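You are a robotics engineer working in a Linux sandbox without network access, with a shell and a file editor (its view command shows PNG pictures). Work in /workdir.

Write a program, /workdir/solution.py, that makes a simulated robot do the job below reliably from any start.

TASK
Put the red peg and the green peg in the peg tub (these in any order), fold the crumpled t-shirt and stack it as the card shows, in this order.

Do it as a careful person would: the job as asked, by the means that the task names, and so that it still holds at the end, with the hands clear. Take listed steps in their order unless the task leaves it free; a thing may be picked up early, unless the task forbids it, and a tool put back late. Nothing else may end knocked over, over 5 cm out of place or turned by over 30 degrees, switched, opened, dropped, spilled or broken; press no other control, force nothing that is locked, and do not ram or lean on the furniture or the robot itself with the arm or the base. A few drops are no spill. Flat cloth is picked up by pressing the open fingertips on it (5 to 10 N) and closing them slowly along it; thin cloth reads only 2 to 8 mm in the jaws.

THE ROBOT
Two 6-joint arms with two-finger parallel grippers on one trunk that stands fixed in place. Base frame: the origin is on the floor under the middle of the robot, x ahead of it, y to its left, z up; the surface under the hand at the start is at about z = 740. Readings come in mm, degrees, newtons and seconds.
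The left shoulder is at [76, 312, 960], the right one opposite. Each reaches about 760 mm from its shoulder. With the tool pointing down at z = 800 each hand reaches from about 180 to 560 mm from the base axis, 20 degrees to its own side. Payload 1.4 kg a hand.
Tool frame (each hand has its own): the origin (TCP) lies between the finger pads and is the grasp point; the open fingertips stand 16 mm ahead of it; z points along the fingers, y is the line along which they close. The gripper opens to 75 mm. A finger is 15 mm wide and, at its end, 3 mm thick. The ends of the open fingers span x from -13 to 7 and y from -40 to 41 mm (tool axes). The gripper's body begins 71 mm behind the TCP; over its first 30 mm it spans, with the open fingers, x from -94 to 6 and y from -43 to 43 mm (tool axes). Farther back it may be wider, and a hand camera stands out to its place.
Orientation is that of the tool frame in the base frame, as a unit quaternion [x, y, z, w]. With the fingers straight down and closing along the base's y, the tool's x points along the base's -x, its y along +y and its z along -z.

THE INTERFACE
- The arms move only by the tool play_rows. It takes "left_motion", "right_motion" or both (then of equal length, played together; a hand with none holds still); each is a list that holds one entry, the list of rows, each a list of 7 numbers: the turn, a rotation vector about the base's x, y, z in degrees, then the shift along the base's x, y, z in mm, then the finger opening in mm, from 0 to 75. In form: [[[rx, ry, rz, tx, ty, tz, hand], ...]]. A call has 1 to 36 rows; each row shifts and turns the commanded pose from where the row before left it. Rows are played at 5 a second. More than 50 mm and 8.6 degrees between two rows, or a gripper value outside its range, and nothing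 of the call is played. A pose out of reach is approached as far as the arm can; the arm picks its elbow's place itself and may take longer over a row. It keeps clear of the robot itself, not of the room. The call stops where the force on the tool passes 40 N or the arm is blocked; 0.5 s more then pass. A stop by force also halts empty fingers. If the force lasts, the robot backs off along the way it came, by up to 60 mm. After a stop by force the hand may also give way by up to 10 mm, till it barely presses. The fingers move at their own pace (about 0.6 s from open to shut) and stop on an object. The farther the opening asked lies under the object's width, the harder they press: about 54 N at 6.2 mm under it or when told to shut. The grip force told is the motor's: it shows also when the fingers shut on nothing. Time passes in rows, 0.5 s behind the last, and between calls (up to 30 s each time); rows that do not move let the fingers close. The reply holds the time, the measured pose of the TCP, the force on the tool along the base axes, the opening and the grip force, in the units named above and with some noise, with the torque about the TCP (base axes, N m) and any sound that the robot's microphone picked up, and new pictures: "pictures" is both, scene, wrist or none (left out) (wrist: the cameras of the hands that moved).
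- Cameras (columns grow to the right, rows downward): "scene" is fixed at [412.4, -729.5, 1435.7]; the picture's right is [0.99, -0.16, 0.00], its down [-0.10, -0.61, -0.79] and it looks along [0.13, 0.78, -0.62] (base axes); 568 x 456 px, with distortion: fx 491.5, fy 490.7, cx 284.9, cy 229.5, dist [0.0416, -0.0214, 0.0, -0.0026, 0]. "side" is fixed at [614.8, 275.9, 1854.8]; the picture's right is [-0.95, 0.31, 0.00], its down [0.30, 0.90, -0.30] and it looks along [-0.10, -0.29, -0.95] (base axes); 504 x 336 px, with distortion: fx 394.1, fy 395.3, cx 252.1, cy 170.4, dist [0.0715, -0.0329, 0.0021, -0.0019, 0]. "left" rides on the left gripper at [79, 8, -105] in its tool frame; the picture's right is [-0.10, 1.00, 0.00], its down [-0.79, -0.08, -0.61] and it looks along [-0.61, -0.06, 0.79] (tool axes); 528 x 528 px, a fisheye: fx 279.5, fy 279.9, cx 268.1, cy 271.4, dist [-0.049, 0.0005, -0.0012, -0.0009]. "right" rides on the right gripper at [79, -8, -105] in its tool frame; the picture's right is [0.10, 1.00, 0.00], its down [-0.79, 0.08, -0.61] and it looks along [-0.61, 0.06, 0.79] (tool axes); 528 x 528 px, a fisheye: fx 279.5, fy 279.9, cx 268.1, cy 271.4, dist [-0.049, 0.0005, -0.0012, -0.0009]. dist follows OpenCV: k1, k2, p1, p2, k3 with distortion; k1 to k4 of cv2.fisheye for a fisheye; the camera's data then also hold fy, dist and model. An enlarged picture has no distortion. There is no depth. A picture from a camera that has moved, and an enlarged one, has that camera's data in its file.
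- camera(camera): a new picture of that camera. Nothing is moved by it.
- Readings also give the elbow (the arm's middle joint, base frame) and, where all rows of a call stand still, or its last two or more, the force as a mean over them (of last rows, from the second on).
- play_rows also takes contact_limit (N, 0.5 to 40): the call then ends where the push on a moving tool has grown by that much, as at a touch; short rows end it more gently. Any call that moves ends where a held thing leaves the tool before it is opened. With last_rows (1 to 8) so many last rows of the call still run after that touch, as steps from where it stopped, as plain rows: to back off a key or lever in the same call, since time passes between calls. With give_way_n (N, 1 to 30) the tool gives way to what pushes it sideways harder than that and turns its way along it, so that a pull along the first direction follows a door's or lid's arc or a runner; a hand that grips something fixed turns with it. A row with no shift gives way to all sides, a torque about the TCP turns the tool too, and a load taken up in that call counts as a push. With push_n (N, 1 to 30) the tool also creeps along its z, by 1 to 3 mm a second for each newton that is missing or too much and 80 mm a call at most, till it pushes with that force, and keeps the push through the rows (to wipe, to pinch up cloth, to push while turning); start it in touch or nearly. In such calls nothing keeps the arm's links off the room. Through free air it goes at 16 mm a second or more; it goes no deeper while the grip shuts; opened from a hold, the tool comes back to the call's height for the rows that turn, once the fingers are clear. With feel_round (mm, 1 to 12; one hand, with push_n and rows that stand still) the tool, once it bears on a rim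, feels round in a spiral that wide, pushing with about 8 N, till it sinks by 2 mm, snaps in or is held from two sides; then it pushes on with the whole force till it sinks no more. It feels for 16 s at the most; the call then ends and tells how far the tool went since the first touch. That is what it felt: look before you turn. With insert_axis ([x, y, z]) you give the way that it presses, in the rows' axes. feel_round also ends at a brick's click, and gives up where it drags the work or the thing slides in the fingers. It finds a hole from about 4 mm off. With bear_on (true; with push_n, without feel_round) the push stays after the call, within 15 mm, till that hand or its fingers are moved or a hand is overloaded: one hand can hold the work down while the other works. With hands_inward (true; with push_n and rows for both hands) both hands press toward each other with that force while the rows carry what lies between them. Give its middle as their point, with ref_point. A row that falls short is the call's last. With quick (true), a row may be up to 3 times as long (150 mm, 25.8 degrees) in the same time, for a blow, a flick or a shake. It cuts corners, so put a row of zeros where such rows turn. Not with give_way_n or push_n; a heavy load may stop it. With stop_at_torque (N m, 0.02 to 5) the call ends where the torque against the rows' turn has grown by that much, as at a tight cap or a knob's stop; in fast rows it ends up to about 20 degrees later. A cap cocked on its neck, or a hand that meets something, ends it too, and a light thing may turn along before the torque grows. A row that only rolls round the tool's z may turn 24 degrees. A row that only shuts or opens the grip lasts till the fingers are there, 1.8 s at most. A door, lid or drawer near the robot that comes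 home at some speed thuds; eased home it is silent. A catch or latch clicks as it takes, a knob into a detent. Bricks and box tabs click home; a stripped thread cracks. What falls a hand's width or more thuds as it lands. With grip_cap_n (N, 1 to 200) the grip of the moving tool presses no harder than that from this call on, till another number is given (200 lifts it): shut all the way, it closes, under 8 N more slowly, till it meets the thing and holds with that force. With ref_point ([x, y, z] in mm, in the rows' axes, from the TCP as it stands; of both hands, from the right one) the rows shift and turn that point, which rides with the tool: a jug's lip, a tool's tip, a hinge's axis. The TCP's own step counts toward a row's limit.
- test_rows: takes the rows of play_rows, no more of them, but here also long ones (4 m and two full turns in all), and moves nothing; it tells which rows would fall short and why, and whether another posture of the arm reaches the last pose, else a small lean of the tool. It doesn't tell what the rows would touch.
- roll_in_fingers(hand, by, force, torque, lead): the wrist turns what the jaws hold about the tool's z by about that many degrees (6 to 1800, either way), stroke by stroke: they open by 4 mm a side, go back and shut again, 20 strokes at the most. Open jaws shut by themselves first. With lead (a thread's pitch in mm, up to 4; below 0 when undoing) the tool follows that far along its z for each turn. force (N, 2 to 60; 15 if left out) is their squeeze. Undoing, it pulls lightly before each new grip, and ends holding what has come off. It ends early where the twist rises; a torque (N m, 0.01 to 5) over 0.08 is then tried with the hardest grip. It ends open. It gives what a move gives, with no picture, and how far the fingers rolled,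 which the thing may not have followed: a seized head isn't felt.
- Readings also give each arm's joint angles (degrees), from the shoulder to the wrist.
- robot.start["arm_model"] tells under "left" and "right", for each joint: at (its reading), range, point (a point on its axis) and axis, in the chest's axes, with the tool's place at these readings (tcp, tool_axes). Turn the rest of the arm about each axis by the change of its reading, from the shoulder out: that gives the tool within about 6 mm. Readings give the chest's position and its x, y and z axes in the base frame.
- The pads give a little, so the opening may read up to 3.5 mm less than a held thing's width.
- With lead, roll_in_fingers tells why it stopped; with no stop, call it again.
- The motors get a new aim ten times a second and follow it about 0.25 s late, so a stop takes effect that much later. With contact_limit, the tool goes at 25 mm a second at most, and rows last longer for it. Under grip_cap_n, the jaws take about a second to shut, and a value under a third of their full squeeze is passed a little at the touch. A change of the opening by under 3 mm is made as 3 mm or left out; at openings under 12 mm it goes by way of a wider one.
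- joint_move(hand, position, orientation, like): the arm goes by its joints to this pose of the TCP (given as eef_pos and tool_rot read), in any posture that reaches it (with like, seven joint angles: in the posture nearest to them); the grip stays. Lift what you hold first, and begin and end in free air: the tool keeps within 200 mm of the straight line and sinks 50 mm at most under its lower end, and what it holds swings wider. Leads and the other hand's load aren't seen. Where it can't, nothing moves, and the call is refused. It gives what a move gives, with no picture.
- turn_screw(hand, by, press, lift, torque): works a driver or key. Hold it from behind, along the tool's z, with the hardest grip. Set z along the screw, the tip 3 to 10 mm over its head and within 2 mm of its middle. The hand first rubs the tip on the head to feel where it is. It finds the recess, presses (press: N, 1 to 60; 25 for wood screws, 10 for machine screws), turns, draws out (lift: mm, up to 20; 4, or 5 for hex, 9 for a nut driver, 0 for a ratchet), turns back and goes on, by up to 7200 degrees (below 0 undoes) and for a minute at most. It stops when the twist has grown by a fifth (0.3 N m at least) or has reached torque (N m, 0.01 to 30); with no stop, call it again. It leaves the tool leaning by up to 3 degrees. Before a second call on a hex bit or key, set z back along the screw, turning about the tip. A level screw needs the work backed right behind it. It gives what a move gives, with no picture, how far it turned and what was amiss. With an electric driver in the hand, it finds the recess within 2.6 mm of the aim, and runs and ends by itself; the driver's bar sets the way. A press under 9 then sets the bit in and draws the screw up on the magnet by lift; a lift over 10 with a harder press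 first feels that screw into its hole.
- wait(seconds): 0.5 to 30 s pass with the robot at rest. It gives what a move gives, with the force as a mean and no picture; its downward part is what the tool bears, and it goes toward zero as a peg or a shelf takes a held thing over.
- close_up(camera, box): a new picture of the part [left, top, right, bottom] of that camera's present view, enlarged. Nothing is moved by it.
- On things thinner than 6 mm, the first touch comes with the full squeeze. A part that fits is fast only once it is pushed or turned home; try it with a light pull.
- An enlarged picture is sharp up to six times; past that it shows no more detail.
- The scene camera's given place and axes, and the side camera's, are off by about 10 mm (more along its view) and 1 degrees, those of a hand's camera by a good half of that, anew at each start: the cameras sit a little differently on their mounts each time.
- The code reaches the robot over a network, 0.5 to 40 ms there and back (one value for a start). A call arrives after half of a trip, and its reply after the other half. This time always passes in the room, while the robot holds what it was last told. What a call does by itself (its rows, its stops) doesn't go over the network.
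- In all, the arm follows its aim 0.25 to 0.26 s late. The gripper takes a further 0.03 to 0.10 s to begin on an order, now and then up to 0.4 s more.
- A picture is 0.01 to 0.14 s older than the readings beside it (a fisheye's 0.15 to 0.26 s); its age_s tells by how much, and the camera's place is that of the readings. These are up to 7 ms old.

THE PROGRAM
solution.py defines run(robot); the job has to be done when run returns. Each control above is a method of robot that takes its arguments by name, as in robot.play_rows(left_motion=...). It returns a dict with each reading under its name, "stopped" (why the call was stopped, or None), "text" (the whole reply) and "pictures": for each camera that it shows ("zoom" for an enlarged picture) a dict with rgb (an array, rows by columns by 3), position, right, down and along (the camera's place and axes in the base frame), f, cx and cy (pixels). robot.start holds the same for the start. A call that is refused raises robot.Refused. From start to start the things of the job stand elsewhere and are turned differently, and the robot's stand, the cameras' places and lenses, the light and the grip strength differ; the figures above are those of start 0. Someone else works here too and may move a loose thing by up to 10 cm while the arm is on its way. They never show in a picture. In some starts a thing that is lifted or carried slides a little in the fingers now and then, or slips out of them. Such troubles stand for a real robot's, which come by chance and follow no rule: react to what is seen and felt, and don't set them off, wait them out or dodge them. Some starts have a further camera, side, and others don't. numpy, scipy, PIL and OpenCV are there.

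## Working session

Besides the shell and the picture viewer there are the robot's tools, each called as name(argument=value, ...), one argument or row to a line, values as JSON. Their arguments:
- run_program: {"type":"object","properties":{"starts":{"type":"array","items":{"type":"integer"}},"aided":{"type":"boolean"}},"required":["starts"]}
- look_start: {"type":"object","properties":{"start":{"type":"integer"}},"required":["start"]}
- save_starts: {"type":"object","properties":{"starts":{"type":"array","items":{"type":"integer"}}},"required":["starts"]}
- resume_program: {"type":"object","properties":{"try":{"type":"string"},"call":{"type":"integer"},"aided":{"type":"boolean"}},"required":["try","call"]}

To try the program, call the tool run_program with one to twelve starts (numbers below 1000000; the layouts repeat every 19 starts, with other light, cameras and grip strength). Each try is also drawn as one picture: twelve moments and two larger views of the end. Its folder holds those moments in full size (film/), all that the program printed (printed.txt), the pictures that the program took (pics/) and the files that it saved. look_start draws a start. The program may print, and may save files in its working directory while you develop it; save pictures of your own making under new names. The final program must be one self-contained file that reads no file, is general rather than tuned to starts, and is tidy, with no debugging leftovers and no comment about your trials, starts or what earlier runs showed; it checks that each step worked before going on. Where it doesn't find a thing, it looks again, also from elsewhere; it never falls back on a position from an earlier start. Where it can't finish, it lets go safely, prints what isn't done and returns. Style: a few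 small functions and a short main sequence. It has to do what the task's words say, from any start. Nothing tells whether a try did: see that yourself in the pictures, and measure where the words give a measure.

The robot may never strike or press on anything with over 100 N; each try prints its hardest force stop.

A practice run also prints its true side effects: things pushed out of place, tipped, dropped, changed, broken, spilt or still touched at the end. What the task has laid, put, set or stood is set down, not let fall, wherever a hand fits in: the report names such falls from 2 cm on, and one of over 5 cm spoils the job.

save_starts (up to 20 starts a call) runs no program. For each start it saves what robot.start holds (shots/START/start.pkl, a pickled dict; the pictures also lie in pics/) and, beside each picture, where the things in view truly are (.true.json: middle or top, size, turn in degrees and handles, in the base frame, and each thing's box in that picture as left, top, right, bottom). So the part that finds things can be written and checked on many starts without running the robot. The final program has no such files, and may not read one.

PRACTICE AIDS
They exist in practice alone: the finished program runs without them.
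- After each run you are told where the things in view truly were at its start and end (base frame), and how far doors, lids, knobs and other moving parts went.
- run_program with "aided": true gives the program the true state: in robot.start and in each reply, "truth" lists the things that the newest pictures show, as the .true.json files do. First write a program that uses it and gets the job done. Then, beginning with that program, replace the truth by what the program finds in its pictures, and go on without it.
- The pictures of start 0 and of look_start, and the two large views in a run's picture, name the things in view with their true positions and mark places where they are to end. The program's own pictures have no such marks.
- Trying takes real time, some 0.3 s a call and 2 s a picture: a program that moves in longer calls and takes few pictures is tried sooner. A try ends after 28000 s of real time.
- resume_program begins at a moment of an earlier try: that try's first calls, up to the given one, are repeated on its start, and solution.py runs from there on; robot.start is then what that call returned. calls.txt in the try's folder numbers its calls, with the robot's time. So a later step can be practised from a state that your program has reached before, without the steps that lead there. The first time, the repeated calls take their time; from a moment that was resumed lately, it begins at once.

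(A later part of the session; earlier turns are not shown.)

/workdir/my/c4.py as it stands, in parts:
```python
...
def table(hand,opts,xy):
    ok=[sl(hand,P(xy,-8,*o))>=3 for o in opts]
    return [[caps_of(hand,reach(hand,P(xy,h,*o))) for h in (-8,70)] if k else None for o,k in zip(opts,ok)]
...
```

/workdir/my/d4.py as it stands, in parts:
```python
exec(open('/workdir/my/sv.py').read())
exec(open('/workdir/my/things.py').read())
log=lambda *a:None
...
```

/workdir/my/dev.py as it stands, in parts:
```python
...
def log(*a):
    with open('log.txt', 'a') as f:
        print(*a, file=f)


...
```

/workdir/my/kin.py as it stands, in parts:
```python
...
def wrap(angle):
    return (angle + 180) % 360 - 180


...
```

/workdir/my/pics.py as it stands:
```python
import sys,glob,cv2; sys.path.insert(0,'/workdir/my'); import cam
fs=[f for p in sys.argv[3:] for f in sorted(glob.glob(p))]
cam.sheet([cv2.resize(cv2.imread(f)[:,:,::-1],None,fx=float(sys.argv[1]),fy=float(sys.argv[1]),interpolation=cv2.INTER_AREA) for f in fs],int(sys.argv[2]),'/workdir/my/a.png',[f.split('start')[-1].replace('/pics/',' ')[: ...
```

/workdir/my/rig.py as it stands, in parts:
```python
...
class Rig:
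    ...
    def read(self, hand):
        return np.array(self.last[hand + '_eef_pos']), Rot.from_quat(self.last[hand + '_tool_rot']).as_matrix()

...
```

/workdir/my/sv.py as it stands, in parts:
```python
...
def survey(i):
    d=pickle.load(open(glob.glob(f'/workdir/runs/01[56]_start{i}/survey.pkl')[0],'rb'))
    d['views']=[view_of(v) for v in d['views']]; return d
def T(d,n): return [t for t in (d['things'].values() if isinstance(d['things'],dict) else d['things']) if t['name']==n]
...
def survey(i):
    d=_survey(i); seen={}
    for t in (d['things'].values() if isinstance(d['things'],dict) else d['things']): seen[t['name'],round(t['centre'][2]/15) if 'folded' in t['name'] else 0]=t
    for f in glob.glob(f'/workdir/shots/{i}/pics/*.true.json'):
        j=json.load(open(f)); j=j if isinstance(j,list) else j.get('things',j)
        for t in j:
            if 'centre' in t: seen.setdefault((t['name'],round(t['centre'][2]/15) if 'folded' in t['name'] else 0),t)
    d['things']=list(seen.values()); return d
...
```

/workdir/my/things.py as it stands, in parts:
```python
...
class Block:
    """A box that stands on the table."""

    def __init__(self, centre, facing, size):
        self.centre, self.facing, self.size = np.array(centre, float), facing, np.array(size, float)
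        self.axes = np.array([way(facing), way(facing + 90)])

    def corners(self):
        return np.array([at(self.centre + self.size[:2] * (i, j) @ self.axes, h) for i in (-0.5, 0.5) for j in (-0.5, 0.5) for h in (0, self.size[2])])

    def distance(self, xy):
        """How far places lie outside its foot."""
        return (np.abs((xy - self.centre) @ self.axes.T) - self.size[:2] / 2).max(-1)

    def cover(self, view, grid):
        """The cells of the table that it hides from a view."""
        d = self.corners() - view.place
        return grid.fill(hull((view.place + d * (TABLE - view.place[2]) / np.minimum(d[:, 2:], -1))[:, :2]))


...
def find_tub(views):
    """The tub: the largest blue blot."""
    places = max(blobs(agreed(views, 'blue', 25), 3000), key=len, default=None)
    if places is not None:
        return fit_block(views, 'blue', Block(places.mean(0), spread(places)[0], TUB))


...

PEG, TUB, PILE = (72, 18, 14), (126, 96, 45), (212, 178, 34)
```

```bash
cd /workdir; f(){ grep -v -e '^pegs' -e '^locate' -e '^calib' runs/027_start$1/log.txt | sed -e "s/np.float64//g; s/'axes': array([^)]*)//g; s/'size': array([^)]*)//g; s/array//g" | tr '\n' '~' | sed -e "s/'axes'[^}]*}//g; s/\([0-9]\.[0-9]\)[0-9]*/\1/g" | tr '~' '\n' | cut -c1-230; }; f 12 | sed -n '8,75p'
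```

```text
stow ['red', 'green'] {'centre': ([695.6,  35.2]), 'facing': (103.1), ,  [('red', {'centre': ([581. ,  60.9]), 'facing': (90.1), , ), ('green', {'centre': ([409. , -89.1]), 'facing': (73.9), , )]
move red {'left': (13.8), 'right': (30.9)} {'left': (42.6), 'right': (inf)}
  [29.5|68] r [ 281 -300  961] e[1 0 1 0 0 0] F[ 5 -1  3] w75.0 f0
  [30.2|69] l [279 258 962] e[-2 -2  2  0  0  0] F[-4  1 -3] w75.0 f0
  [34.3|74] l [581  63 851] e[0 2 1 0 0 0] F[-11   5  -1] w75.0 f0
hover left {'centre': ([581. ,  60.9]), 'facing': (90.1), ,  {'centre': ([580.2,  61.5]), 'facing': (89.0), ,  [581.   60.9 850.   85.3   0.   -8.   75. ]
  [37.5|80] l [583  61 745] e[3 0 7 0 0 0] F[0 0 1] w46.0 f0
  [38.4|81] l [579  62 743] e[-1  1  5  0  0  0] F[-2  1  1] w16.2 f57
  [39.7|83] l [579  64 844] e[-1  2 -7  0  0  0] F[12 -5  0] w16.2 f57
  [43.6|91] l [694  35 855] e[-2  0  4  0  0  0] F[-12   5   1] w16.2 f57
hover left {'centre': ([695.6,  35.2]), 'facing': (103.1), ,  {'centre': ([705. ,  29.9]), 'facing': (102.8), ,  [695.6  35.2 850.  -32.6  50.    0.    0. ]
  [47.7|101] l [709  38 776] e[ 7 -4 19 -1 -2  0] F[-4  1  2] w16.1 f57
  [49.4|104] l [711  36 779] e[ 8 -5 22 -1 -2  0] F[0 0 0] w30.1 f0
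  [50.8|107] l [702  41 853] e[ 0  0 -7  0  0  0] F[11 -5  0] w30.1 f0
  [52.6|109] l [285 258 959] e[ 5 -2 -1  0  0  0] F[-3  0 -1] w75.0 f0 r [ 281 -300  960] e[0 0 0 0 0 0] F[1 0 0] w75.0 f0
  [53.3|110] r [ 281 -301  960] e[ 0 -1  0  0  0  0] F[0 0 1] w75.0 f0
  [54.8|111] l [ 337  110 1108] e[ 2  0 -2  0  0  0] F[-2  4 -6] w75.0 f0
  [57.5|117] l [279 259 961] e[-1 -1  1  0  0  0] F[ 4 -1  2] w75.0 f0
  [59.0|118] r [ 302 -217 1088] e[ 1 -3 -2  0  0  0] F[ 0  0 -4] w75.0 f0
stow ['green'] {'centre': ([702.9,  34.3]), 'facing': (101.3), ,  [('green', {'centre': ([408.9, -89.4]), 'facing': (75.0), , )]
move green {'left': (8.1), 'right': (2.2)} {'left': (38.4), 'right': (inf)}
  [62.2|125] r [ 281 -300  960] e[1 0 0 0 0 0] F[-2  1 -2] w75.0 f0
  [63.0|125] l [279 259 961] e[-1 -1  1  0  0  0] F[0 0 0] w75.0 f0
  [65.7|129] l [408 -88 854] e[-1  2  4  0  0  1] F[-7  9 -2] w75.0 f0
hover left {'centre': ([408.9, -89.4]), 'facing': (75.0), ,  None [ 408.9  -89.4  850.  -108.1   10.     0.    75. ]
  [68.4|134] l [283 258 965] e[ 3 -2  5  0  0  0] F[ 2 -1  2] w75.0 f0 r [ 281 -300  960] e[0 0 0 0 0 0] F[1 0 0] w75.0 f0
  [69.1|135] r [ 281 -300  960] e[0 0 0 0 0 0] F[1 0 0] w75.0 f0
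  [70.6|137] l [ 337  111 1111] e[2 1 1 0 0 0] F[-2  2 -4] w75.0 f0
  [73.3|142] l [282 260 961] e[2 0 1 0 0 0] F[ 4 -2  1] w75.0 f0
  [74.8|143] r [ 304 -213 1090] e[4 1 0 0 0 0] F[2 1 2] w75.0 f0
stow ['green'] {'centre': ([702.4,  33.7]), 'facing': (102.6), ,  [('green', {'centre': ([408.8, -90.2]), 'facing': (74.0), , )]
move green {'left': (7.9), 'right': (2.1)} {'left': (38.0), 'right': (inf)}
  [78.0|149] r [ 283 -299  959] e[ 2  1 -1  0  0  0] F[4 1 2] w75.0 f0
  [78.7|150] l [282 260 961] e[1 0 1 1 0 0] F[1 0 0] w75.0 f0
  [81.6|154] l [409 -91 853] e[0 0 4 0 0 0] F[-6  6 -1] w75.0 f0
hover left {'centre': ([408.8, -90.2]), 'facing': (74.0), ,  {'centre': ([409.7, -88.8]), 'facing': (71.3), ,  [408.8 -90.2 850.   61.8   0.    0.   75. ]
  [84.7|159] l [409 -90 743] e[-1 -1  5  0  0  0] F[0 0 2] w46.0 f0
  [85.9|161] l [408 -90 743] e[-1 -1  5  0  0  0] F[-2  2  1] w14.6 f57
  [87.2|163] l [409 -88 843] e[ 0  1 -7  0  0  0] F[-3  4 -2] w14.6 f57
  [91.3|171] l [702  33 855] e[0 0 4 0 0 0] F[-11   5   0] w14.5 f57
hover left {'centre': ([702.4,  33.7]), 'facing': (102.6), ,  {'centre': ([713.3,  27.9]), 'facing': (102.7), ,  [702.4  33.7 850.  -22.5  50.    0.    0. ]
  [98.1|184] l [301 -57 745] e[-1 -1  2  0  0  0] F[0 0 1] w14.6 f57
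  [99.0|186] l [301 -57 744] e[-1 -1  0  0  0  0] F[0 0 1] w28.6 f0
  [100.3|188] l [302 -59 856] e[ 0 -2 -4  0  0  0] F[ 1  0 -2] w28.6 f0
  [101.6|189] l [282 262 962] e[2 2 2 0 0 0] F[ 0  1 -1] w75.0 f0 r [ 282 -299  959] e[ 2  1 -1  0  0  0] F[2 0 1] w75.0 f0
  [102.4|190] r [ 282 -299  959] e[ 2  1 -1  0  0  0] F[2 1 1] w75.0 f0
  [103.9|192] l [ 337  112 1110] e[2 2 0 0 0 0] F[-2  5 -6] w75.0 f0
  [106.5|197] l [283 264 960] e[3 4 0 0 0 0] F[ 4 -2  1] w75.0 f0
  [108.1|199] r [ 298 -214 1087] e[-2  1 -3  0  0  0] F[-1  1  0] w75.0 f0
stow ['green'] {'centre': ([702.7,  34.6]), 'facing': (102.9), ,  [('green', {'centre': ([299.3, -58. ]), 'facing': (53.6), , )]
move green {'left': (3.5), 'right': (7.4)} {'left': (33.4), 'right': (inf)}
  [111.3|204] r [ 282 -299  962] e[1 1 2 0 0 0] F[5 1 2] w75.0 f0
  [112.0|206] l [282 264 960] e[2 4 0 0 0 0] F[ 2 -1  0] w75.0 f0
  [114.9|209] l [300 -56 851] e[1 2 1 0 0 0] F[-4  6  0] w75.0 f0
hover left {'centre': ([299.3, -58. ]), 'facing': (53.6), ,  {'centre': ([299.2, -62. ]), 'facing': (61.7), ,  [ 299.3  -58.   850.  -126.2    0.     0.    75. ]
  [118.2|215] l [300 -64 744] e[ 1 -2  6  0  0  0] F[0 0 6] w46.4 f0
  [119.3|218] l [298 -62 744] e[-1  0  6  0  0  0] F[ 0 -1  3] w13.6 f57
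  [120.6|221] l [299 -60 846] e[ 0  2 -4  0  0  0] F[ 1 -2 -1] w13.6 f57
  [124.1|226] l [702  32 854] e[-1 -2  3  0  0  0] F[-6  2  1] w13.6 f57
hover left {'centre': ([702.7,  34.6]), 'facing': (102.9), ,  {'centre': ([713.9,  29.8]), 'facing': (103.8), ,  [702.7  34.6 850.  -22.4  50.    0.    0. ]
  [130.0|236] l [376 -53 748] e[2 1 4 0 0 0] F[0 0 0] w13.6 f57
  [130.9|238] l [376 -53 746] e[2 1 2 0 0 0] F[0 0 1] w27.6 f0
  [132.3|239] l [372 -53 856] e[-2  1 -4  0  0  0] F[ 7 -5 -1] w27.6 f0
  [133.6|241] l [284 260 961] e[ 4  0  1  0 -1  0] F[ 3 -2  2] w75.0 f0 r [ 281 -299  961] e[1 1 1 0 0 0] F[0 0 0] w75.0 f0
  [134.3|241] r [ 281 -299  961] e[1 1 1 0 0 0] F[1 0 0] w75.0 f0
  [135.8|243] l [ 336  110 1109] e[ 1  0 -1  0  0  0] F[-2  4 -6] w75.0 f0
  [138.5|246] l [279 260 962] e[-1  0  2  0  0  0] F[5 0 4] w75.0 f0
  [140.0|247] r [ 302 -214 1088] e[ 1  0 -2  0  0  0] F[2 2 2] w75.0 f0
```

```bash
cd /workdir; cat > my/lg.sh <<'E'
#!/bin/bash
grep -v -e '^pegs' -e '^locate' -e '^calib' /workdir/runs/$1/log.txt | sed -e "s/np.float64//g; s/array//g" | tr '\n' '~' | sed -e "s/'size'[^}]*}//g; s/\([0-9]\.[0-9]\)[0-9]*/\1/g; s/'centre': //g; s/'facing': //g" | tr '~' '\n' | cut -c1-${2:-230}
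E
chmod +x my/lg.sh; my/lg.sh 027_start12 | sed -n '76,200p' | grep -v 'w75.0 f0$' | cut -c1-170 | head -42; echo; for s in 6; do my/lg.sh 027_start$s | grep -v 'w75.0 f0$' | head -16; done;  for s in 2 7 9 18; do echo == $s; grep -B2 -A1 -e 'None \[' runs/027_start$s/log.txt | grep -e pegs; my/lg.sh 027_start$s | grep -e hover ; done
```

```text
stow ['green'] {([701.6,  33.6]), (101.5),  [('green', {([374.1, -57.2]), (-153.2), )]
move green {'left': (3.9), 'right': (0.5)} {'left': (34.2), 'right': (inf)}
hover left {([374.1, -57.2]), (-153.2),  {([373.3, -54.9]), (-147.4),  [374.1 -57.2 850.   21.3   0.    0.   75. ]
  [149.4|260] l [374 -57 743] e[ 0 -2  5  0  0  0] F[1 0 3] w46.1 f0
  [150.5|261] l [374 -57 743] e[ 0 -2  5  0  0  0] F[ 2 -1  3] w14.4 f57
  [151.9|263] l [371 -54 845] e[-3  1 -5  0  0  0] F[-4  5 -2] w14.4 f57
  [154.9|267] l [704  33 852] e[ 2 -1  1  0  0  0] F[ 7 -4  0] w14.4 f57
hover left {([701.6,  33.6]), (101.5),  {([714.6,  29.1]), (103.4),  [701.6  33.6 850.  -22.5  50.    0.    0. ]
  [159.9|276] l [336 -88 847] e[ 35  13 103  -3   3  10] F[ 7 -9  0] w14.4 f57 left hand out of reach, approached as far as the arm can: row 15 (row 15: the arm would mee
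  [161.6|279] l [336 -87 845] e[ 0  2 -1  0  0  0] F[-1  0  0] w28.4 f0 left hand out of reach, approached as far as the arm can: row 1 (row 1: the arm would meet the oth
  [162.3|280] l [336 -87 845] e[0 0 0 0 0 0] F[0 0 0] w28.4 f0
  [163.1|281] l [336 -87 845] e[ 35  14 -15  -3   3  10] F[ 0  1 -1] w28.4 f0 left hand out of reach, approached as far as the arm can: row 1 (row 1: the arm would meet t
stow ['green'] {([702.3,  33.2]), (100.3),  [('green', {([338.5, -82.2]), (57.1), )]
move green {'left': (3.5), 'right': (1.0)} {'left': (33.9), 'right': (inf)}
  [177.9|299] l [332 -65 856] e[-6 18  6  0  0  6] F[-1  1  0] w75.0 f0 left hand out of reach, approached as far as the arm can: row 12 (row 12: the arm would meet the o
hover left {([338.5, -82.2]), (57.1),  {([339.3, -82.2]), (55.7),  [ 332.1  -64.6  856.1 -118.1    0.1    0.3   75. ]
  [179.9|303] l [332 -65 853] e[ -7  17 115   0   0   5] F[-4  7  0] w61.0 f0 left hand out of reach, approached as far as the arm can: row 1 (row 1: the arm would meet t
  [181.0|304] l [333 -65 853] e[1 0 1 0 0 0] F[-1  1 -1] w0.0 f39
  [181.7|305] l [333 -65 853] e[-6 18  3  0  0  5] F[0 1 1] w0.0 f38 left hand out of reach, approached as far as the arm can: row 1 (row 1: the arm would meet the other 
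stow ['green'] {([703.4,  32.4]), (98.2),  [('green', {([338.5, -81.9]), (56.1), )]
move green {'left': (3.5), 'right': (1.0)} {'left': (41.0), 'right': (inf)}
  [196.5|326] l [333 -64 857] e[-5 18  7  0  0  5] F[-6  9 -1] w75.0 f0 left hand out of reach, approached as far as the arm can: row 12 (row 12: the arm would meet the o
hover left {([338.5, -81.9]), (56.1),  {([338.6, -82. ]), (56.5),  [ 333.2  -63.8  856.7 -118.5    0.2    0.1   75. ]
  [198.9|331] l [333 -63 857] e[ -5  19 119   0   0   5] F[-2  2  0] w61.0 f0 left hand out of reach, approached as far as the arm can: row 1 (row 1: the arm would meet t
  [200.0|332] l [334 -63 857] e[0 1 0 0 0 0] F[-1  1  0] w0.0 f42
  [200.7|334] l [334 -63 857] e[-5 19  7  0  0  5] F[-1  1  0] w0.0 f42 left hand out of reach, approached as far as the arm can: row 1 (row 1: the arm would meet the oth
  [204.5|340] l [ 336  111 1109] e[ 1  1 -1  0  0  0] F[-2  3 -5] w74.7 f0
  [207.2|344] l [276 259 960] e[-4 -1  0  0  0  0] F[-2  2 -2] w74.7 f0
stow ['green'] {([703.3,  32.7]), (102.2),  [('green', {([339.6, -81.8]), (58.9), )]
move green {'left': (3.6), 'right': (1.0)} {'left': (40.5), 'right': (inf)}
  [212.6|352] l [277 259 960] e[-3 -1  0  0  0  0] F[-1 -1  0] w74.7 f0
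  [215.7|356] l [336 -67 854] e[-4 16  4  0  0  4] F[ 3 -4  1] w74.7 f0 left hand out of reach, approached as far as the arm can: row 12 (row 12: the arm would meet the o
hover left {([339.6, -81.8]), (58.9),  {([339.5, -80.8]), (57.3),  [ 335.8  -66.6  853.6 -119.4   -0.     0.3   75. ]
  [218.1|360] l [336 -68 853] e[ -3  13 115   0   0   4] F[0 2 0] w60.7 f0 left hand out of reach, approached as far as the arm can: row 1 (row 1: the arm would meet the 
  [219.2|361] l [337 -68 851] e[ 0  0 -2  0  0 -1] F[ 0 -1  1] w0.0 f45
  [219.9|362] l [337 -68 851] e[-3 13  1  0  0  4] F[ 0 -1  0] w0.0 f44 left hand out of reach, approached as far as the arm can: row 1 (row 1: the arm would meet the oth
stow ['green'] {([704. ,  33.4]), (104.1),  [('green', {([341. , -82.8]), (63.6), )]
move green {'left': (3.1), 'right': (1.5)} {'left': (39.7), 'right': (inf)}
  [234.3|382] l [342 -76 854] e[1 7 4 0 0 2] F[-5 10 -1] w75.0 f0 left hand out of reach, approached as far as the arm can: row 11 (row 11: the arm would meet the other a
hover left {([341. , -82.8]), (63.6),  {([339. , -82.6]), (58.0),  [ 341.6  -76.4  854.1 -112.     0.2   -0.3   75. ]
  [236.8|386] l [341 -76 850] e[  3   7 112   0   0  12] F[ 2 -3  0] w61.0 f0 left hand out of reach, approached as far as the arm can: row 1 (row 1: the arm would meet t
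  [237.9|388] l [342 -76 852] e[0 0 1 0 0 0] F[-2  1 -1] w0.0 f44

stow ['red', 'green'] {([563.5,  84.5]), (90.6),  [('red', {([490.9, 194.7]), (-164.4), ), ('green', {([465.7, -96.8]), (-133.8), )]
move red {'left': (1.5), 'right': (60.8)} {'left': (12.0), 'right': (81.9)}
hover left {([490.9, 194.7]), (-164.4),  {([491. , 195.9]), (-163.7),  [490.9 194.7 850.   16.3   0.    0.   75. ]
  [35.1|82] l [491 196 741] e[ 1 -1  3  0  0  0] F[1 0 1] w45.9 f0
  [36.1|84] l [490 196 741] e[ 0 -1  3  0  0  0] F[-3  0  1] w15.1 f57
  [37.4|86] l [490 198 846] e[ 0  0 -3  0  0  0] F[-2  0 -1] w15.1 f57
  [39.8|90] l [557  89 837] e[ -5   3 -12   1   2   0] F[ 4  0 -3] w15.1 f57
hover left {([563.5,  84.5]), (90.6),  {([573.2,  72. ]), (184.2),  [563.5  84.5 850.   86.8 -10.    0.    0. ]
  [45.9|101] l [566  72 755] e[ 6  0 -1  0 -1  0] F[ 8 -4  1] w15.1 f58
  [46.8|104] l [567  71 763] e[ 7 -1  7 -1 -2  0] F[3 0 0] w29.1 f0
  [48.1|105] l [562  75 861] e[1 2 1 0 0 0] F[-6  2 -1] w29.1 f0
stow ['green'] {([570.2,  85.1]), (89.4),  [('green', {([ 464.4, -100.7]), (-136.0), )]
move green {'left': (16.7), 'right': (1.0)} {'left': (29.7), 'right': (23.4)}
hover right {([ 464.4, -100.7]), (-136.0),  {([465. , -97.1]), (-131.9),  [ 464.4 -100.7  850.    46.2    0.     0.    75. ]
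  [64.7|132] r [468 -98 743] e[ 3 -1  5  0  0  0] F[3 1 3] w45.9 f0
  [65.8|133] r [467 -98 743] e[ 2 -1  5  0  0  0] F[2 1 2] w14.6 f57
== 2
hover left {([481.1, 164. ]), (91.9),  {([482.3, 160.9]), (89.7),  [481.1 164.  850.  -87.9   0.    0.   75. ]
hover left {([525.2,  33.7]), (59.9),  {([523.7,  31.5]), (58.3),  [ 525.2   33.7  850.  -139.8    0.     0.     0. ]
hover left {([542.5, 220.1]), (78.2),  {([537.9, 211.3]), (88.9),  [542.5 220.1 850.  -99.4   0.    0.   75. ]
hover left {([590.7, 142.6]), (74.7),  {([587.4, 142.2]), (88.5),  [ 590.7  142.6  850.  -106.5    0.     8.    75. ]
hover left {([525.1,  34.7]), (59.9),  {([523.3,  30.6]), (58.5),  [ 525.1   34.7  850.  -139.7    0.     0.     0. ]
== 7
hover left {([657.9, 142.8]), (169.7),  {([657.9, 141.4]), (169.7),  [657.9 142.8 850.  -14.7  35.    0.   75. ]
hover left {([662.8, 226.8]), (148.9),  {([663. , 226.2]), (149.1),  [662.8 226.8 850.  -26.9  30.    0.   75. ]
hover left {([ 591.2, -118.3]), (76.8),  {([ 602.7, -139.9]), (77.1),  [ 591.2 -118.3  850.   -58.2   50.     0.     0. ]
hover right {([387.7, -65.6]), (54.9),  {([390.4, -58.2]), (54.7),  [387.7 -65.6 850.   55.6   0.    0.   75. ]
hover right {([ 593.9, -120.4]), (75.3),  {([ 591.3, -111.7]), (76.8),  [ 593.9 -120.4  850.    48.6   20.     0.     0. ]
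== 9
hover left {([160.9, 565.8]), (-143.8),  {([152.3, 576.2]), (-143.9),  [160.9 565.8 850.   39.2   0.    0.   75. ]
hover left {([301.1, 499.5]), (132.2),  {([293.9, 499.4]), (134.6),  [301.1 499.5 850.  -30.4   0.    0.    0. ]
hover left {([351.7, 339.4]), (127.8),  {([361.5, 323.1]), (127.8),  [351.7 339.4 850.  -52.3   0.    0.   75. ]
hover left {([304. , 504.2]), (136.2),  {([294.4, 500.9]), (134.3),  [304.  504.2 850.  -30.1   0.    0.    0. ]
== 18
hover left {([525.6, 189.3]), (65.1),  {([523.7, 189.9]), (64.2),  [525.6 189.3 850.   66.6   0.    0.   75. ]
hover left {([677.9, 174.4]), (93.5),  {([680.3, 163.7]), (95.9),  [677.9 174.4 850.  -31.5  35.    0.    0. ]
hover left {([620.6, -26.5]), (115.4),  {([622.7, -36.8]), (112.6),  [620.6 -26.5 850.  -50.2  40.    0.   75. ]
hover left {([608.5,  49.5]), (111.9),  {([606.7,  50.4]), (111.1),  [608.5  49.5 850.  -54.5  30.    0.   75. ]
hover left {([680.7, 174.2]), (96.7),  {([685.5, 165.9]), (96.2),  [680.7 174.2 850.  -21.5  35.    0.    0. ]
```

```bash
cd /workdir; for s in 0 2 5 9 11 13 14 16 18; do echo == $s; grep -e '^locate' -e '^hover' -e '^stow' runs/027_start$s/log.txt | sed -e "s/np.float64//g; s/array//g" | cut -c1-62 | awk '/^locate/{l=$0} /^hover/{print substr($0,1,42), "|", l; l="-"} /^stow/{l="-"}'; done 2>&1 | head -60; grep calib runs/027_start*/log.txt | awk 'NR%3==0'
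```

```text
== 0
hover left {'centre': ([529.8, 279.8]), 'f | locate 45 [-0.1  0.1 -0.2  1.1 -0.5 -0.6] 0.31
hover left {'centre': ([616.4, 144.7]), 'f | locate 19 [ 0.4  0.2  0.1 -1.9  2.4 -0.5] 0.21
hover left {'centre': ([590.5,   2.4]), 'f | locate 31 [-0.   0.2 -0.3  0.2 -0.1 -0.1] 0.23
hover left {'centre': ([618.2, 147.3]), 'f | locate 19 [ 0.3  0.2 -0.1 -0.9  0.1 -1.5] 0.36
== 2
hover left {'centre': ([481.1, 164. ]), 'f | locate 17 [ 0.1  0.   0.  -0.9  3.1 -0.5] 0.39
hover left {'centre': ([525.2,  33.7]), 'f | locate 16 [ 0.3  0.1  0.1  0.3  3.1 -0.4] 0.45
hover left {'centre': ([542.5, 220.1]), 'f | locate 37 [ 0.2  0.  -0.2 -1.2  1.3 -0.4] 0.29
hover left {'centre': ([590.7, 142.6]), 'f | locate 13 [-0.1 -0.   0.2 -1.7  2.9  0.2] 0.34
hover left {'centre': ([525.1,  34.7]), 'f | locate 19 [ 0.4  0.1  0.1  0.6  3.4 -0.5] 0.45
== 5
hover left {'centre': ([480.8, 158.7]), 'f | locate 45 [-0.1 -0.1  0.2  1.9  1.2 -1. ] 0.21
hover left {'centre': ([665.2, 113.5]), 'f | -
hover left {'centre': ([555.4, -97.7]), 'f | -
hover left {'centre': ([667.1, 114.4]), 'f | -
== 9
hover left {'centre': ([160.9, 565.8]), 'f | -
hover left {'centre': ([301.1, 499.5]), 'f | -
hover left {'centre': ([351.7, 339.4]), 'f | locate 13 [-0.2 -0.5  0.1  0.7 -2.3  0.7] 0.45
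hover left {'centre': ([304. , 504.2]), 'f | -
== 11
hover left {'centre': ([518.8, 266.9]), 'f | locate 43 [-0.5  0.6 -0.2 -1.8 -4.  -0.3] 0.39
hover left {'centre': ([629.9, 157.4]), 'f | locate 21 [ 0.7  0.2  0.4 -0.9  4.1  1. ] 0.24
hover left {'centre': ([585.9, -60.5]), 'f | locate 11 [ 0.6 -0.4  0.3  1.3  3.5  1.3] 0.27
hover left {'centre': ([632.3, 160.3]), 'f | locate 18 [ 0.7  0.1  0.2 -0.7  0.6  0.2] 0.25
== 13
hover left {'centre': ([458.2, 166.4]), 'f | locate 30 [-0.2 -0.2  0.1  1.6  0.8 -0.5] 0.36
hover left {'centre': ([567.2, 152.5]), 'f | locate 26 [-1.   0.6 -0.4  0.6 -6.  -1.9] 0.46
hover left {'centre': ([590.5, -91. ]), 'f | -
hover left {'centre': ([566.6, 156.1]), 'f | locate 26 [-1.   0.5 -0.4  0.4 -6.2 -1.8] 0.57
== 14
hover left {'centre': ([547. , 272.8]), 'f | locate 20 [-0.4 -0.1 -0.2  4.3 -5.3  2.1] 0.4
hover left {'centre': ([655.2, 263.6]), 'f | -
hover left {'centre': ([619.4,  30.2]), 'f | locate 21 [-0.5  0.8 -0.1 -3.  -1.4 -2.3] 0.24
hover left {'centre': ([657.6, 264.9]), 'f | -
== 16
hover left {'centre': ([520.3, 500.9]), 'f | locate 22 [-0.7  0.  -0.6  0.6 -6.  -1.6] 0.6
hover left {'centre': ([611.7, 375.9]), 'f | locate 12 [-0.1 -0.2  0.1  1.2 -0.1 -1.6] 0.24
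hover left {'centre': ([553.4, 217.1]), 'f | locate 12 [-0.1  0.1 -0.3  0.4 -0.4 -0.7] 0.19
hover left {'centre': ([614.3, 376.4]), 'f | locate 11 [-0.1 -0.1 -0.1  1.8 -1.2 -0.9] 0.22
== 18
hover left {'centre': ([525.6, 189.3]), 'f | locate 37 [-1.   0.6 -0.2  1.  -5.6  0.4] 0.37
hover left {'centre': ([677.9, 174.4]), 'f | -
hover left {'centre': ([620.6, -26.5]), 'f | -
hover left {'centre': ([608.5,  49.5]), 'f | locate 8 [ 0.4  0.3  0.5 -0.5  2.3 -3.5] 0.27
hover left {'centre': ([680.7, 174.2]), 'f | -
runs/027_start0/log.txt:calib 1343 0.17
runs/027_start11/log.txt:calib 989 0.21
runs/027_start12/log.txt:calib 1623 0.14
runs/027_start13/log.txt:calib 1241 0.21
runs/027_start14/log.txt:calib 1191 0.2
runs/027_start16/log.txt:calib 1371 0.17
runs/027_start18/log.txt:calib 1549 0.14
runs/027_start2/log.txt:calib 1404 0.17
runs/027_start5/log.txt:calib 1308 0.17
runs/027_start6/log.txt:calib 948 0.2
runs/027_start7/log.txt:calib 1289 0.23
runs/027_start9/log.txt:calib 1399 0.21
```

```bash
cd /workdir; ls runs/027_start18/pics | tr '\n' ' '; python3 my/pics.py 0.75 4 'runs/027_start18/pics/0[234]*_left.png' 
```

```text
000_left.json 000_left.png 000_right.json 000_right.png 000_scene.json 000_scene.png 000_side.json 000_side.png 003_left.json 003_left.png 004_right.json 004_right.png 007_left.json 007_left.png 008_right.json 008_right.png 010_left.json 010_left.png 011_right.json 011_right.png 014_left.json 014_left.png 015_right.json 015_right.png 017_left.json 017_left.png 018_right.json 018_right.png 021_left.json 021_left.png 022_right.json 022_right.png 028_left.json 028_left.png 036_left.json 036_left.png 045_left.json 045_left.png 050_right.json 050_right.png 056_left.json 056_left.png 066_left.json 066_left.png 071_right.json 071_right.png 077_left.json 077_left.png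 084_left.json 084_left.png 094_left.json 094_left.png 099_right.json 099_right.png 
```

```bash
cd /workdir; python3 - <<'E'
s=open('my/things.py').read()
s=s.replace('''    """A box that stands on the table."""''','''    """A box that stands on the table; its size is length, width, height and how much smaller its foot is than its top."""''')
s=s.replace("self.centre + self.size[:2] * (i, j) @ self.axes, h) for i in (-0.5, 0.5) for j in (-0.5, 0.5) for h in (0, self.size[2])])",
 "self.centre + (self.size[:2] - less) * (i, j) @ self.axes, height)\n                         for i in (-0.5, 0.5) for j in (-0.5, 0.5) for height, less in ((0, self.size[3]), (self.size[2], 0))])")
s=s.replace("PEG, TUB, PILE = (72, 18, 14), (126, 96, 45), (212, 178, 34)","PEG, TUB, PILE = (72, 18, 14, 0), (128, 98, 45, 24), (212, 178, 34, 0)")
open('my/things.py','w').write(s)
E
cat > my/d6.py <<'E'
exec(open('/workdir/my/sv.py').read())
exec(open('/workdir/my/things.py').read())
log=lambda *a:None
D=[survey(i) for i in (0,1,3,4,5,7,8,10,11,12,14,15,16,18)]
for TUB in ((128,98,45,0),(128,98,45,16),(128,98,45,28),(128,98,45,40),(130,100,48,28)):
    E=[];E1=[]
    for d in D:
        t=T(d,'peg tub')[0]; b=find_tub([d['views'][8],d['views'][11]]); E.append([*(b.centre-t['centre'][:2]),wrap(2*(b.facing-t['yaw']))/2])
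    print(TUB,np.mean(E,0).round(1),np.std(E,0).round(1))
E
python3 my/d6.py; H=3 G="(140,-760),(700,100)" python3 my/show.py 3.6 7 'runs/007_start0/k*' 'runs/007_start1/k*' 'runs/007_start2/k*' 'runs/007_start3/k*' 'runs/007_start4/k*' 'runs/007_start5/k*' 'runs/007_start8/k*' 'runs/007_start13/k*' 'runs/007_start14/k*' 'runs/007_start15/k*' 'runs/007_start16/k*' 'runs/007_start18/k*'
```

```text
(128, 98, 45, 0) [ 5.9 -0.1 -1.1] [2.8 3.1 2.6]
(128, 98, 45, 16) [ 2.8 -2.2 -0.1] [1.8 1.9 1. ]
(128, 98, 45, 28) [-0.  -2.9 -0.4] [2.3 1.7 1.9]
(128, 98, 45, 40) [-1.5 -4.   0. ] [2.  2.  1.1]
(130, 100, 48, 28) [-1.1 -3.7 -0.5] [2.1 1.6 1.8]
```

View /workdir/my/a.png

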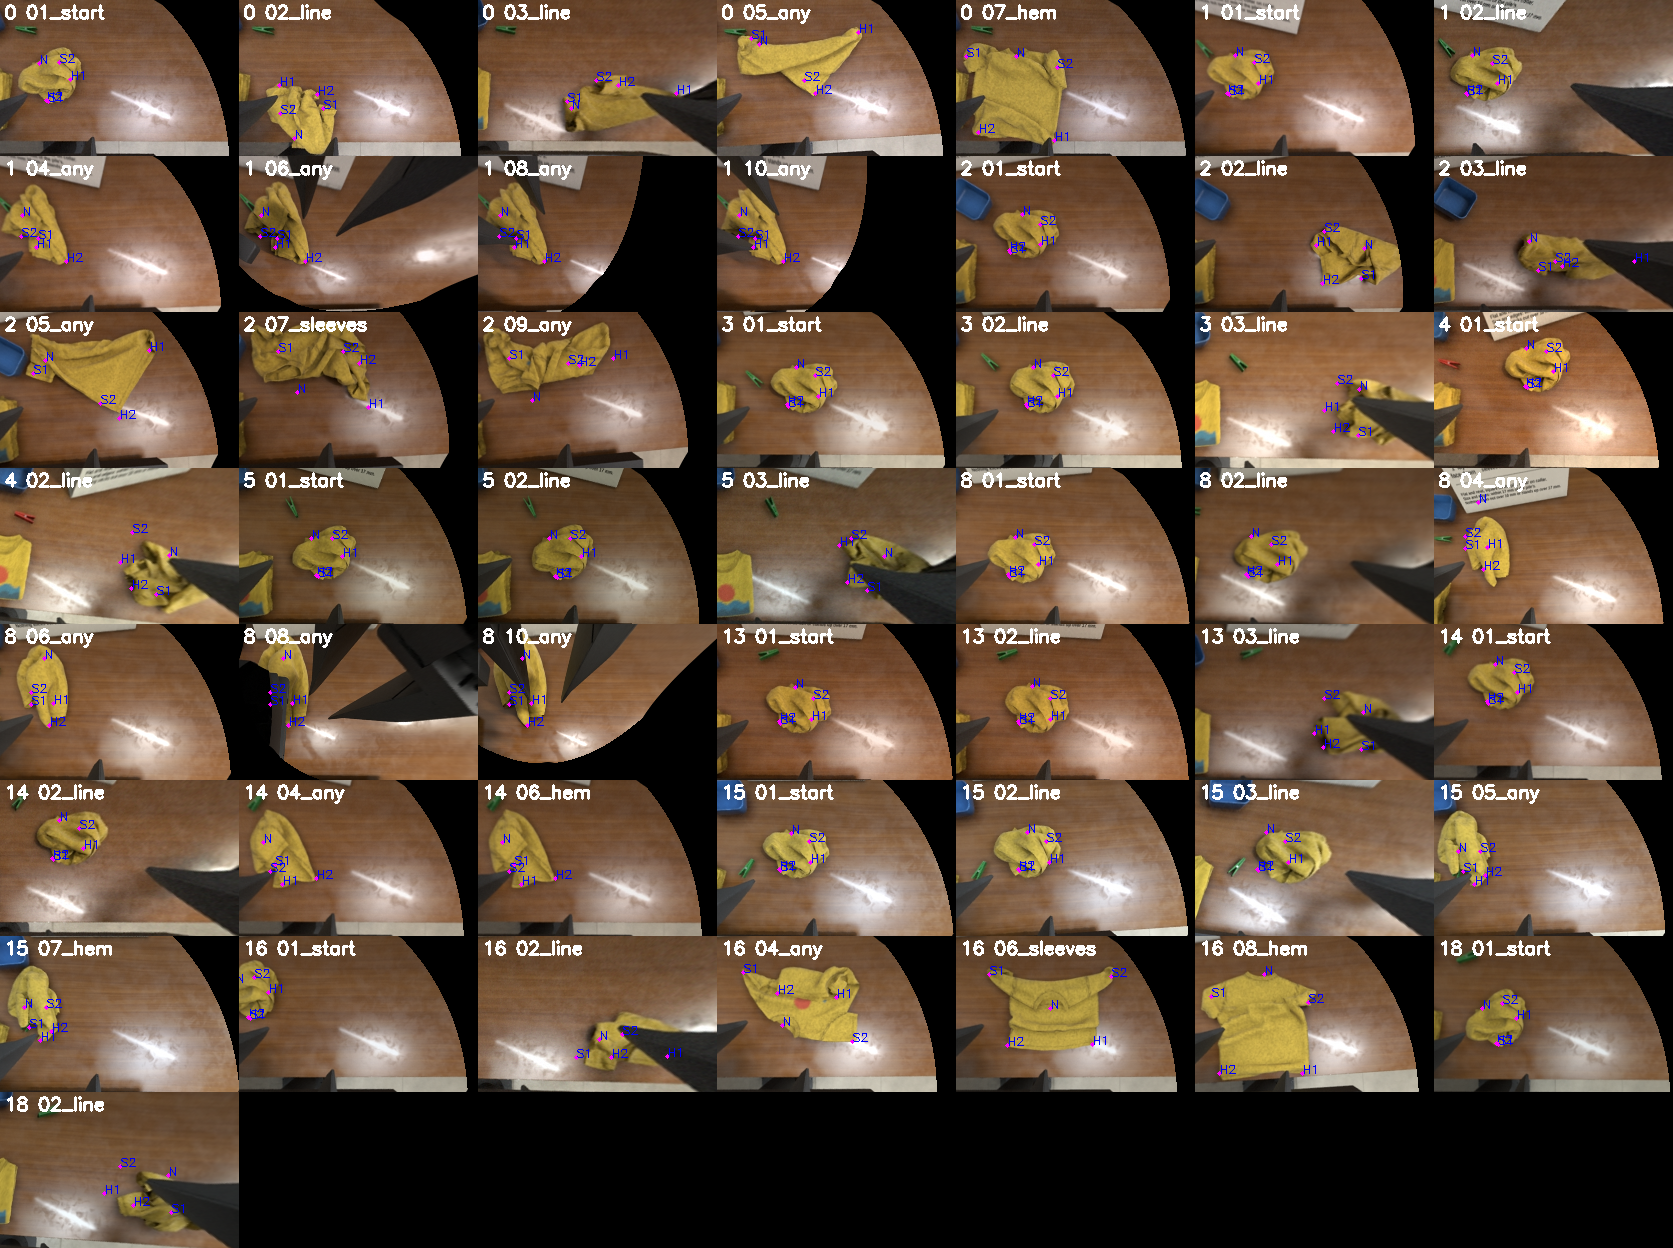

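```bash
cd /workdir; sed -i 's/(128, 98, 45, 24)/(128, 98, 45, 22)/' my/things.py; H=3 G="(150,-580),(680,60)" python3 my/show.py 2 5 'runs/011_start16/k*' 'runs/012_start16/k*' 'runs/013_start16/k*' 'runs/014_start16/k*' 'runs/018_start16/k*' 'runs/022_start16/k*'; cat my/e8.py | head -40
```

```text
def run(robot):
    rig, d = restore(robot, '/workdir/runs/014_start16/k03_hem.pkl')
    pts = WORK.xy(np.argwhere(d['mask']))
    neck = truth(rig)[4]
    low = pts[pts[:, 1] < pts[:, 1].min() + 50].mean(0)
    v = unit(neck - low); u = np.array([-v[1], v[0]])
    hem = low + v * np.percentile((pts - low)[np.abs((pts - low) @ u) < 25] @ v, 0.3)
    log(hem, neck, length(neck - hem))
    flip(rig, {'right': (hem, length(neck - hem) / 2 + 4)}, v, down=36, sweep=15)
    pts = snap(rig, 'half')
    neck = truth(rig)[4]
    uv = (pts - neck) @ np.array([u, v]).T
    top = uv[(uv[:, 1] < -25) & (uv[:, 1] > -60)]
    log('width', top[:, 0].min(), top[:, 0].max(), 'length', uv[:, 1].min(), uv[:, 1].max())
    a = heading(v)
    for name, inset_u, inset_v, ly, ry in (('side', 12, 40, a - 180, a), ('diag', 20, 30, a - 135, a + 45), ('diag2', 20, 30, a - 135, a - 45), ('end', 30, 25, a - 90, a - 90), ('mix', 20, 30, a - 90, a)):
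        l, r = neck + (top[:, 0].min() + inset_u) * u - inset_v * v, neck + (top[:, 0].max() - inset_u) * u - inset_v * v
        for lt, rt in ((20, 0), (30, 0), (30, 20), (30, -20)):
            sent, aim = dict(rig.sent), {h: p.copy() for h, p in rig.aim.items()}
            rows = rig.rows({'left': pose(l, 0, ly, lt, grip=50), 'right': pose(r, 0, ry, rt, grip=50)}, 600, True)
            rig.sent, rig.aim = sent, aim
            t = robot.test_rows(**{h + '_motion': [np.array(x).tolist()] for h, x in rows.items()})['text']
            log(name, l, r, round(ly), round(ry), lt, rt, round(slack('left', at(l, -10), tool(ly, lt)), 1), round(slack('right', at(r, -10), tool(ry, rt)), 1), len(rows['left']), t.replace('\n', ' ')[:300])
```

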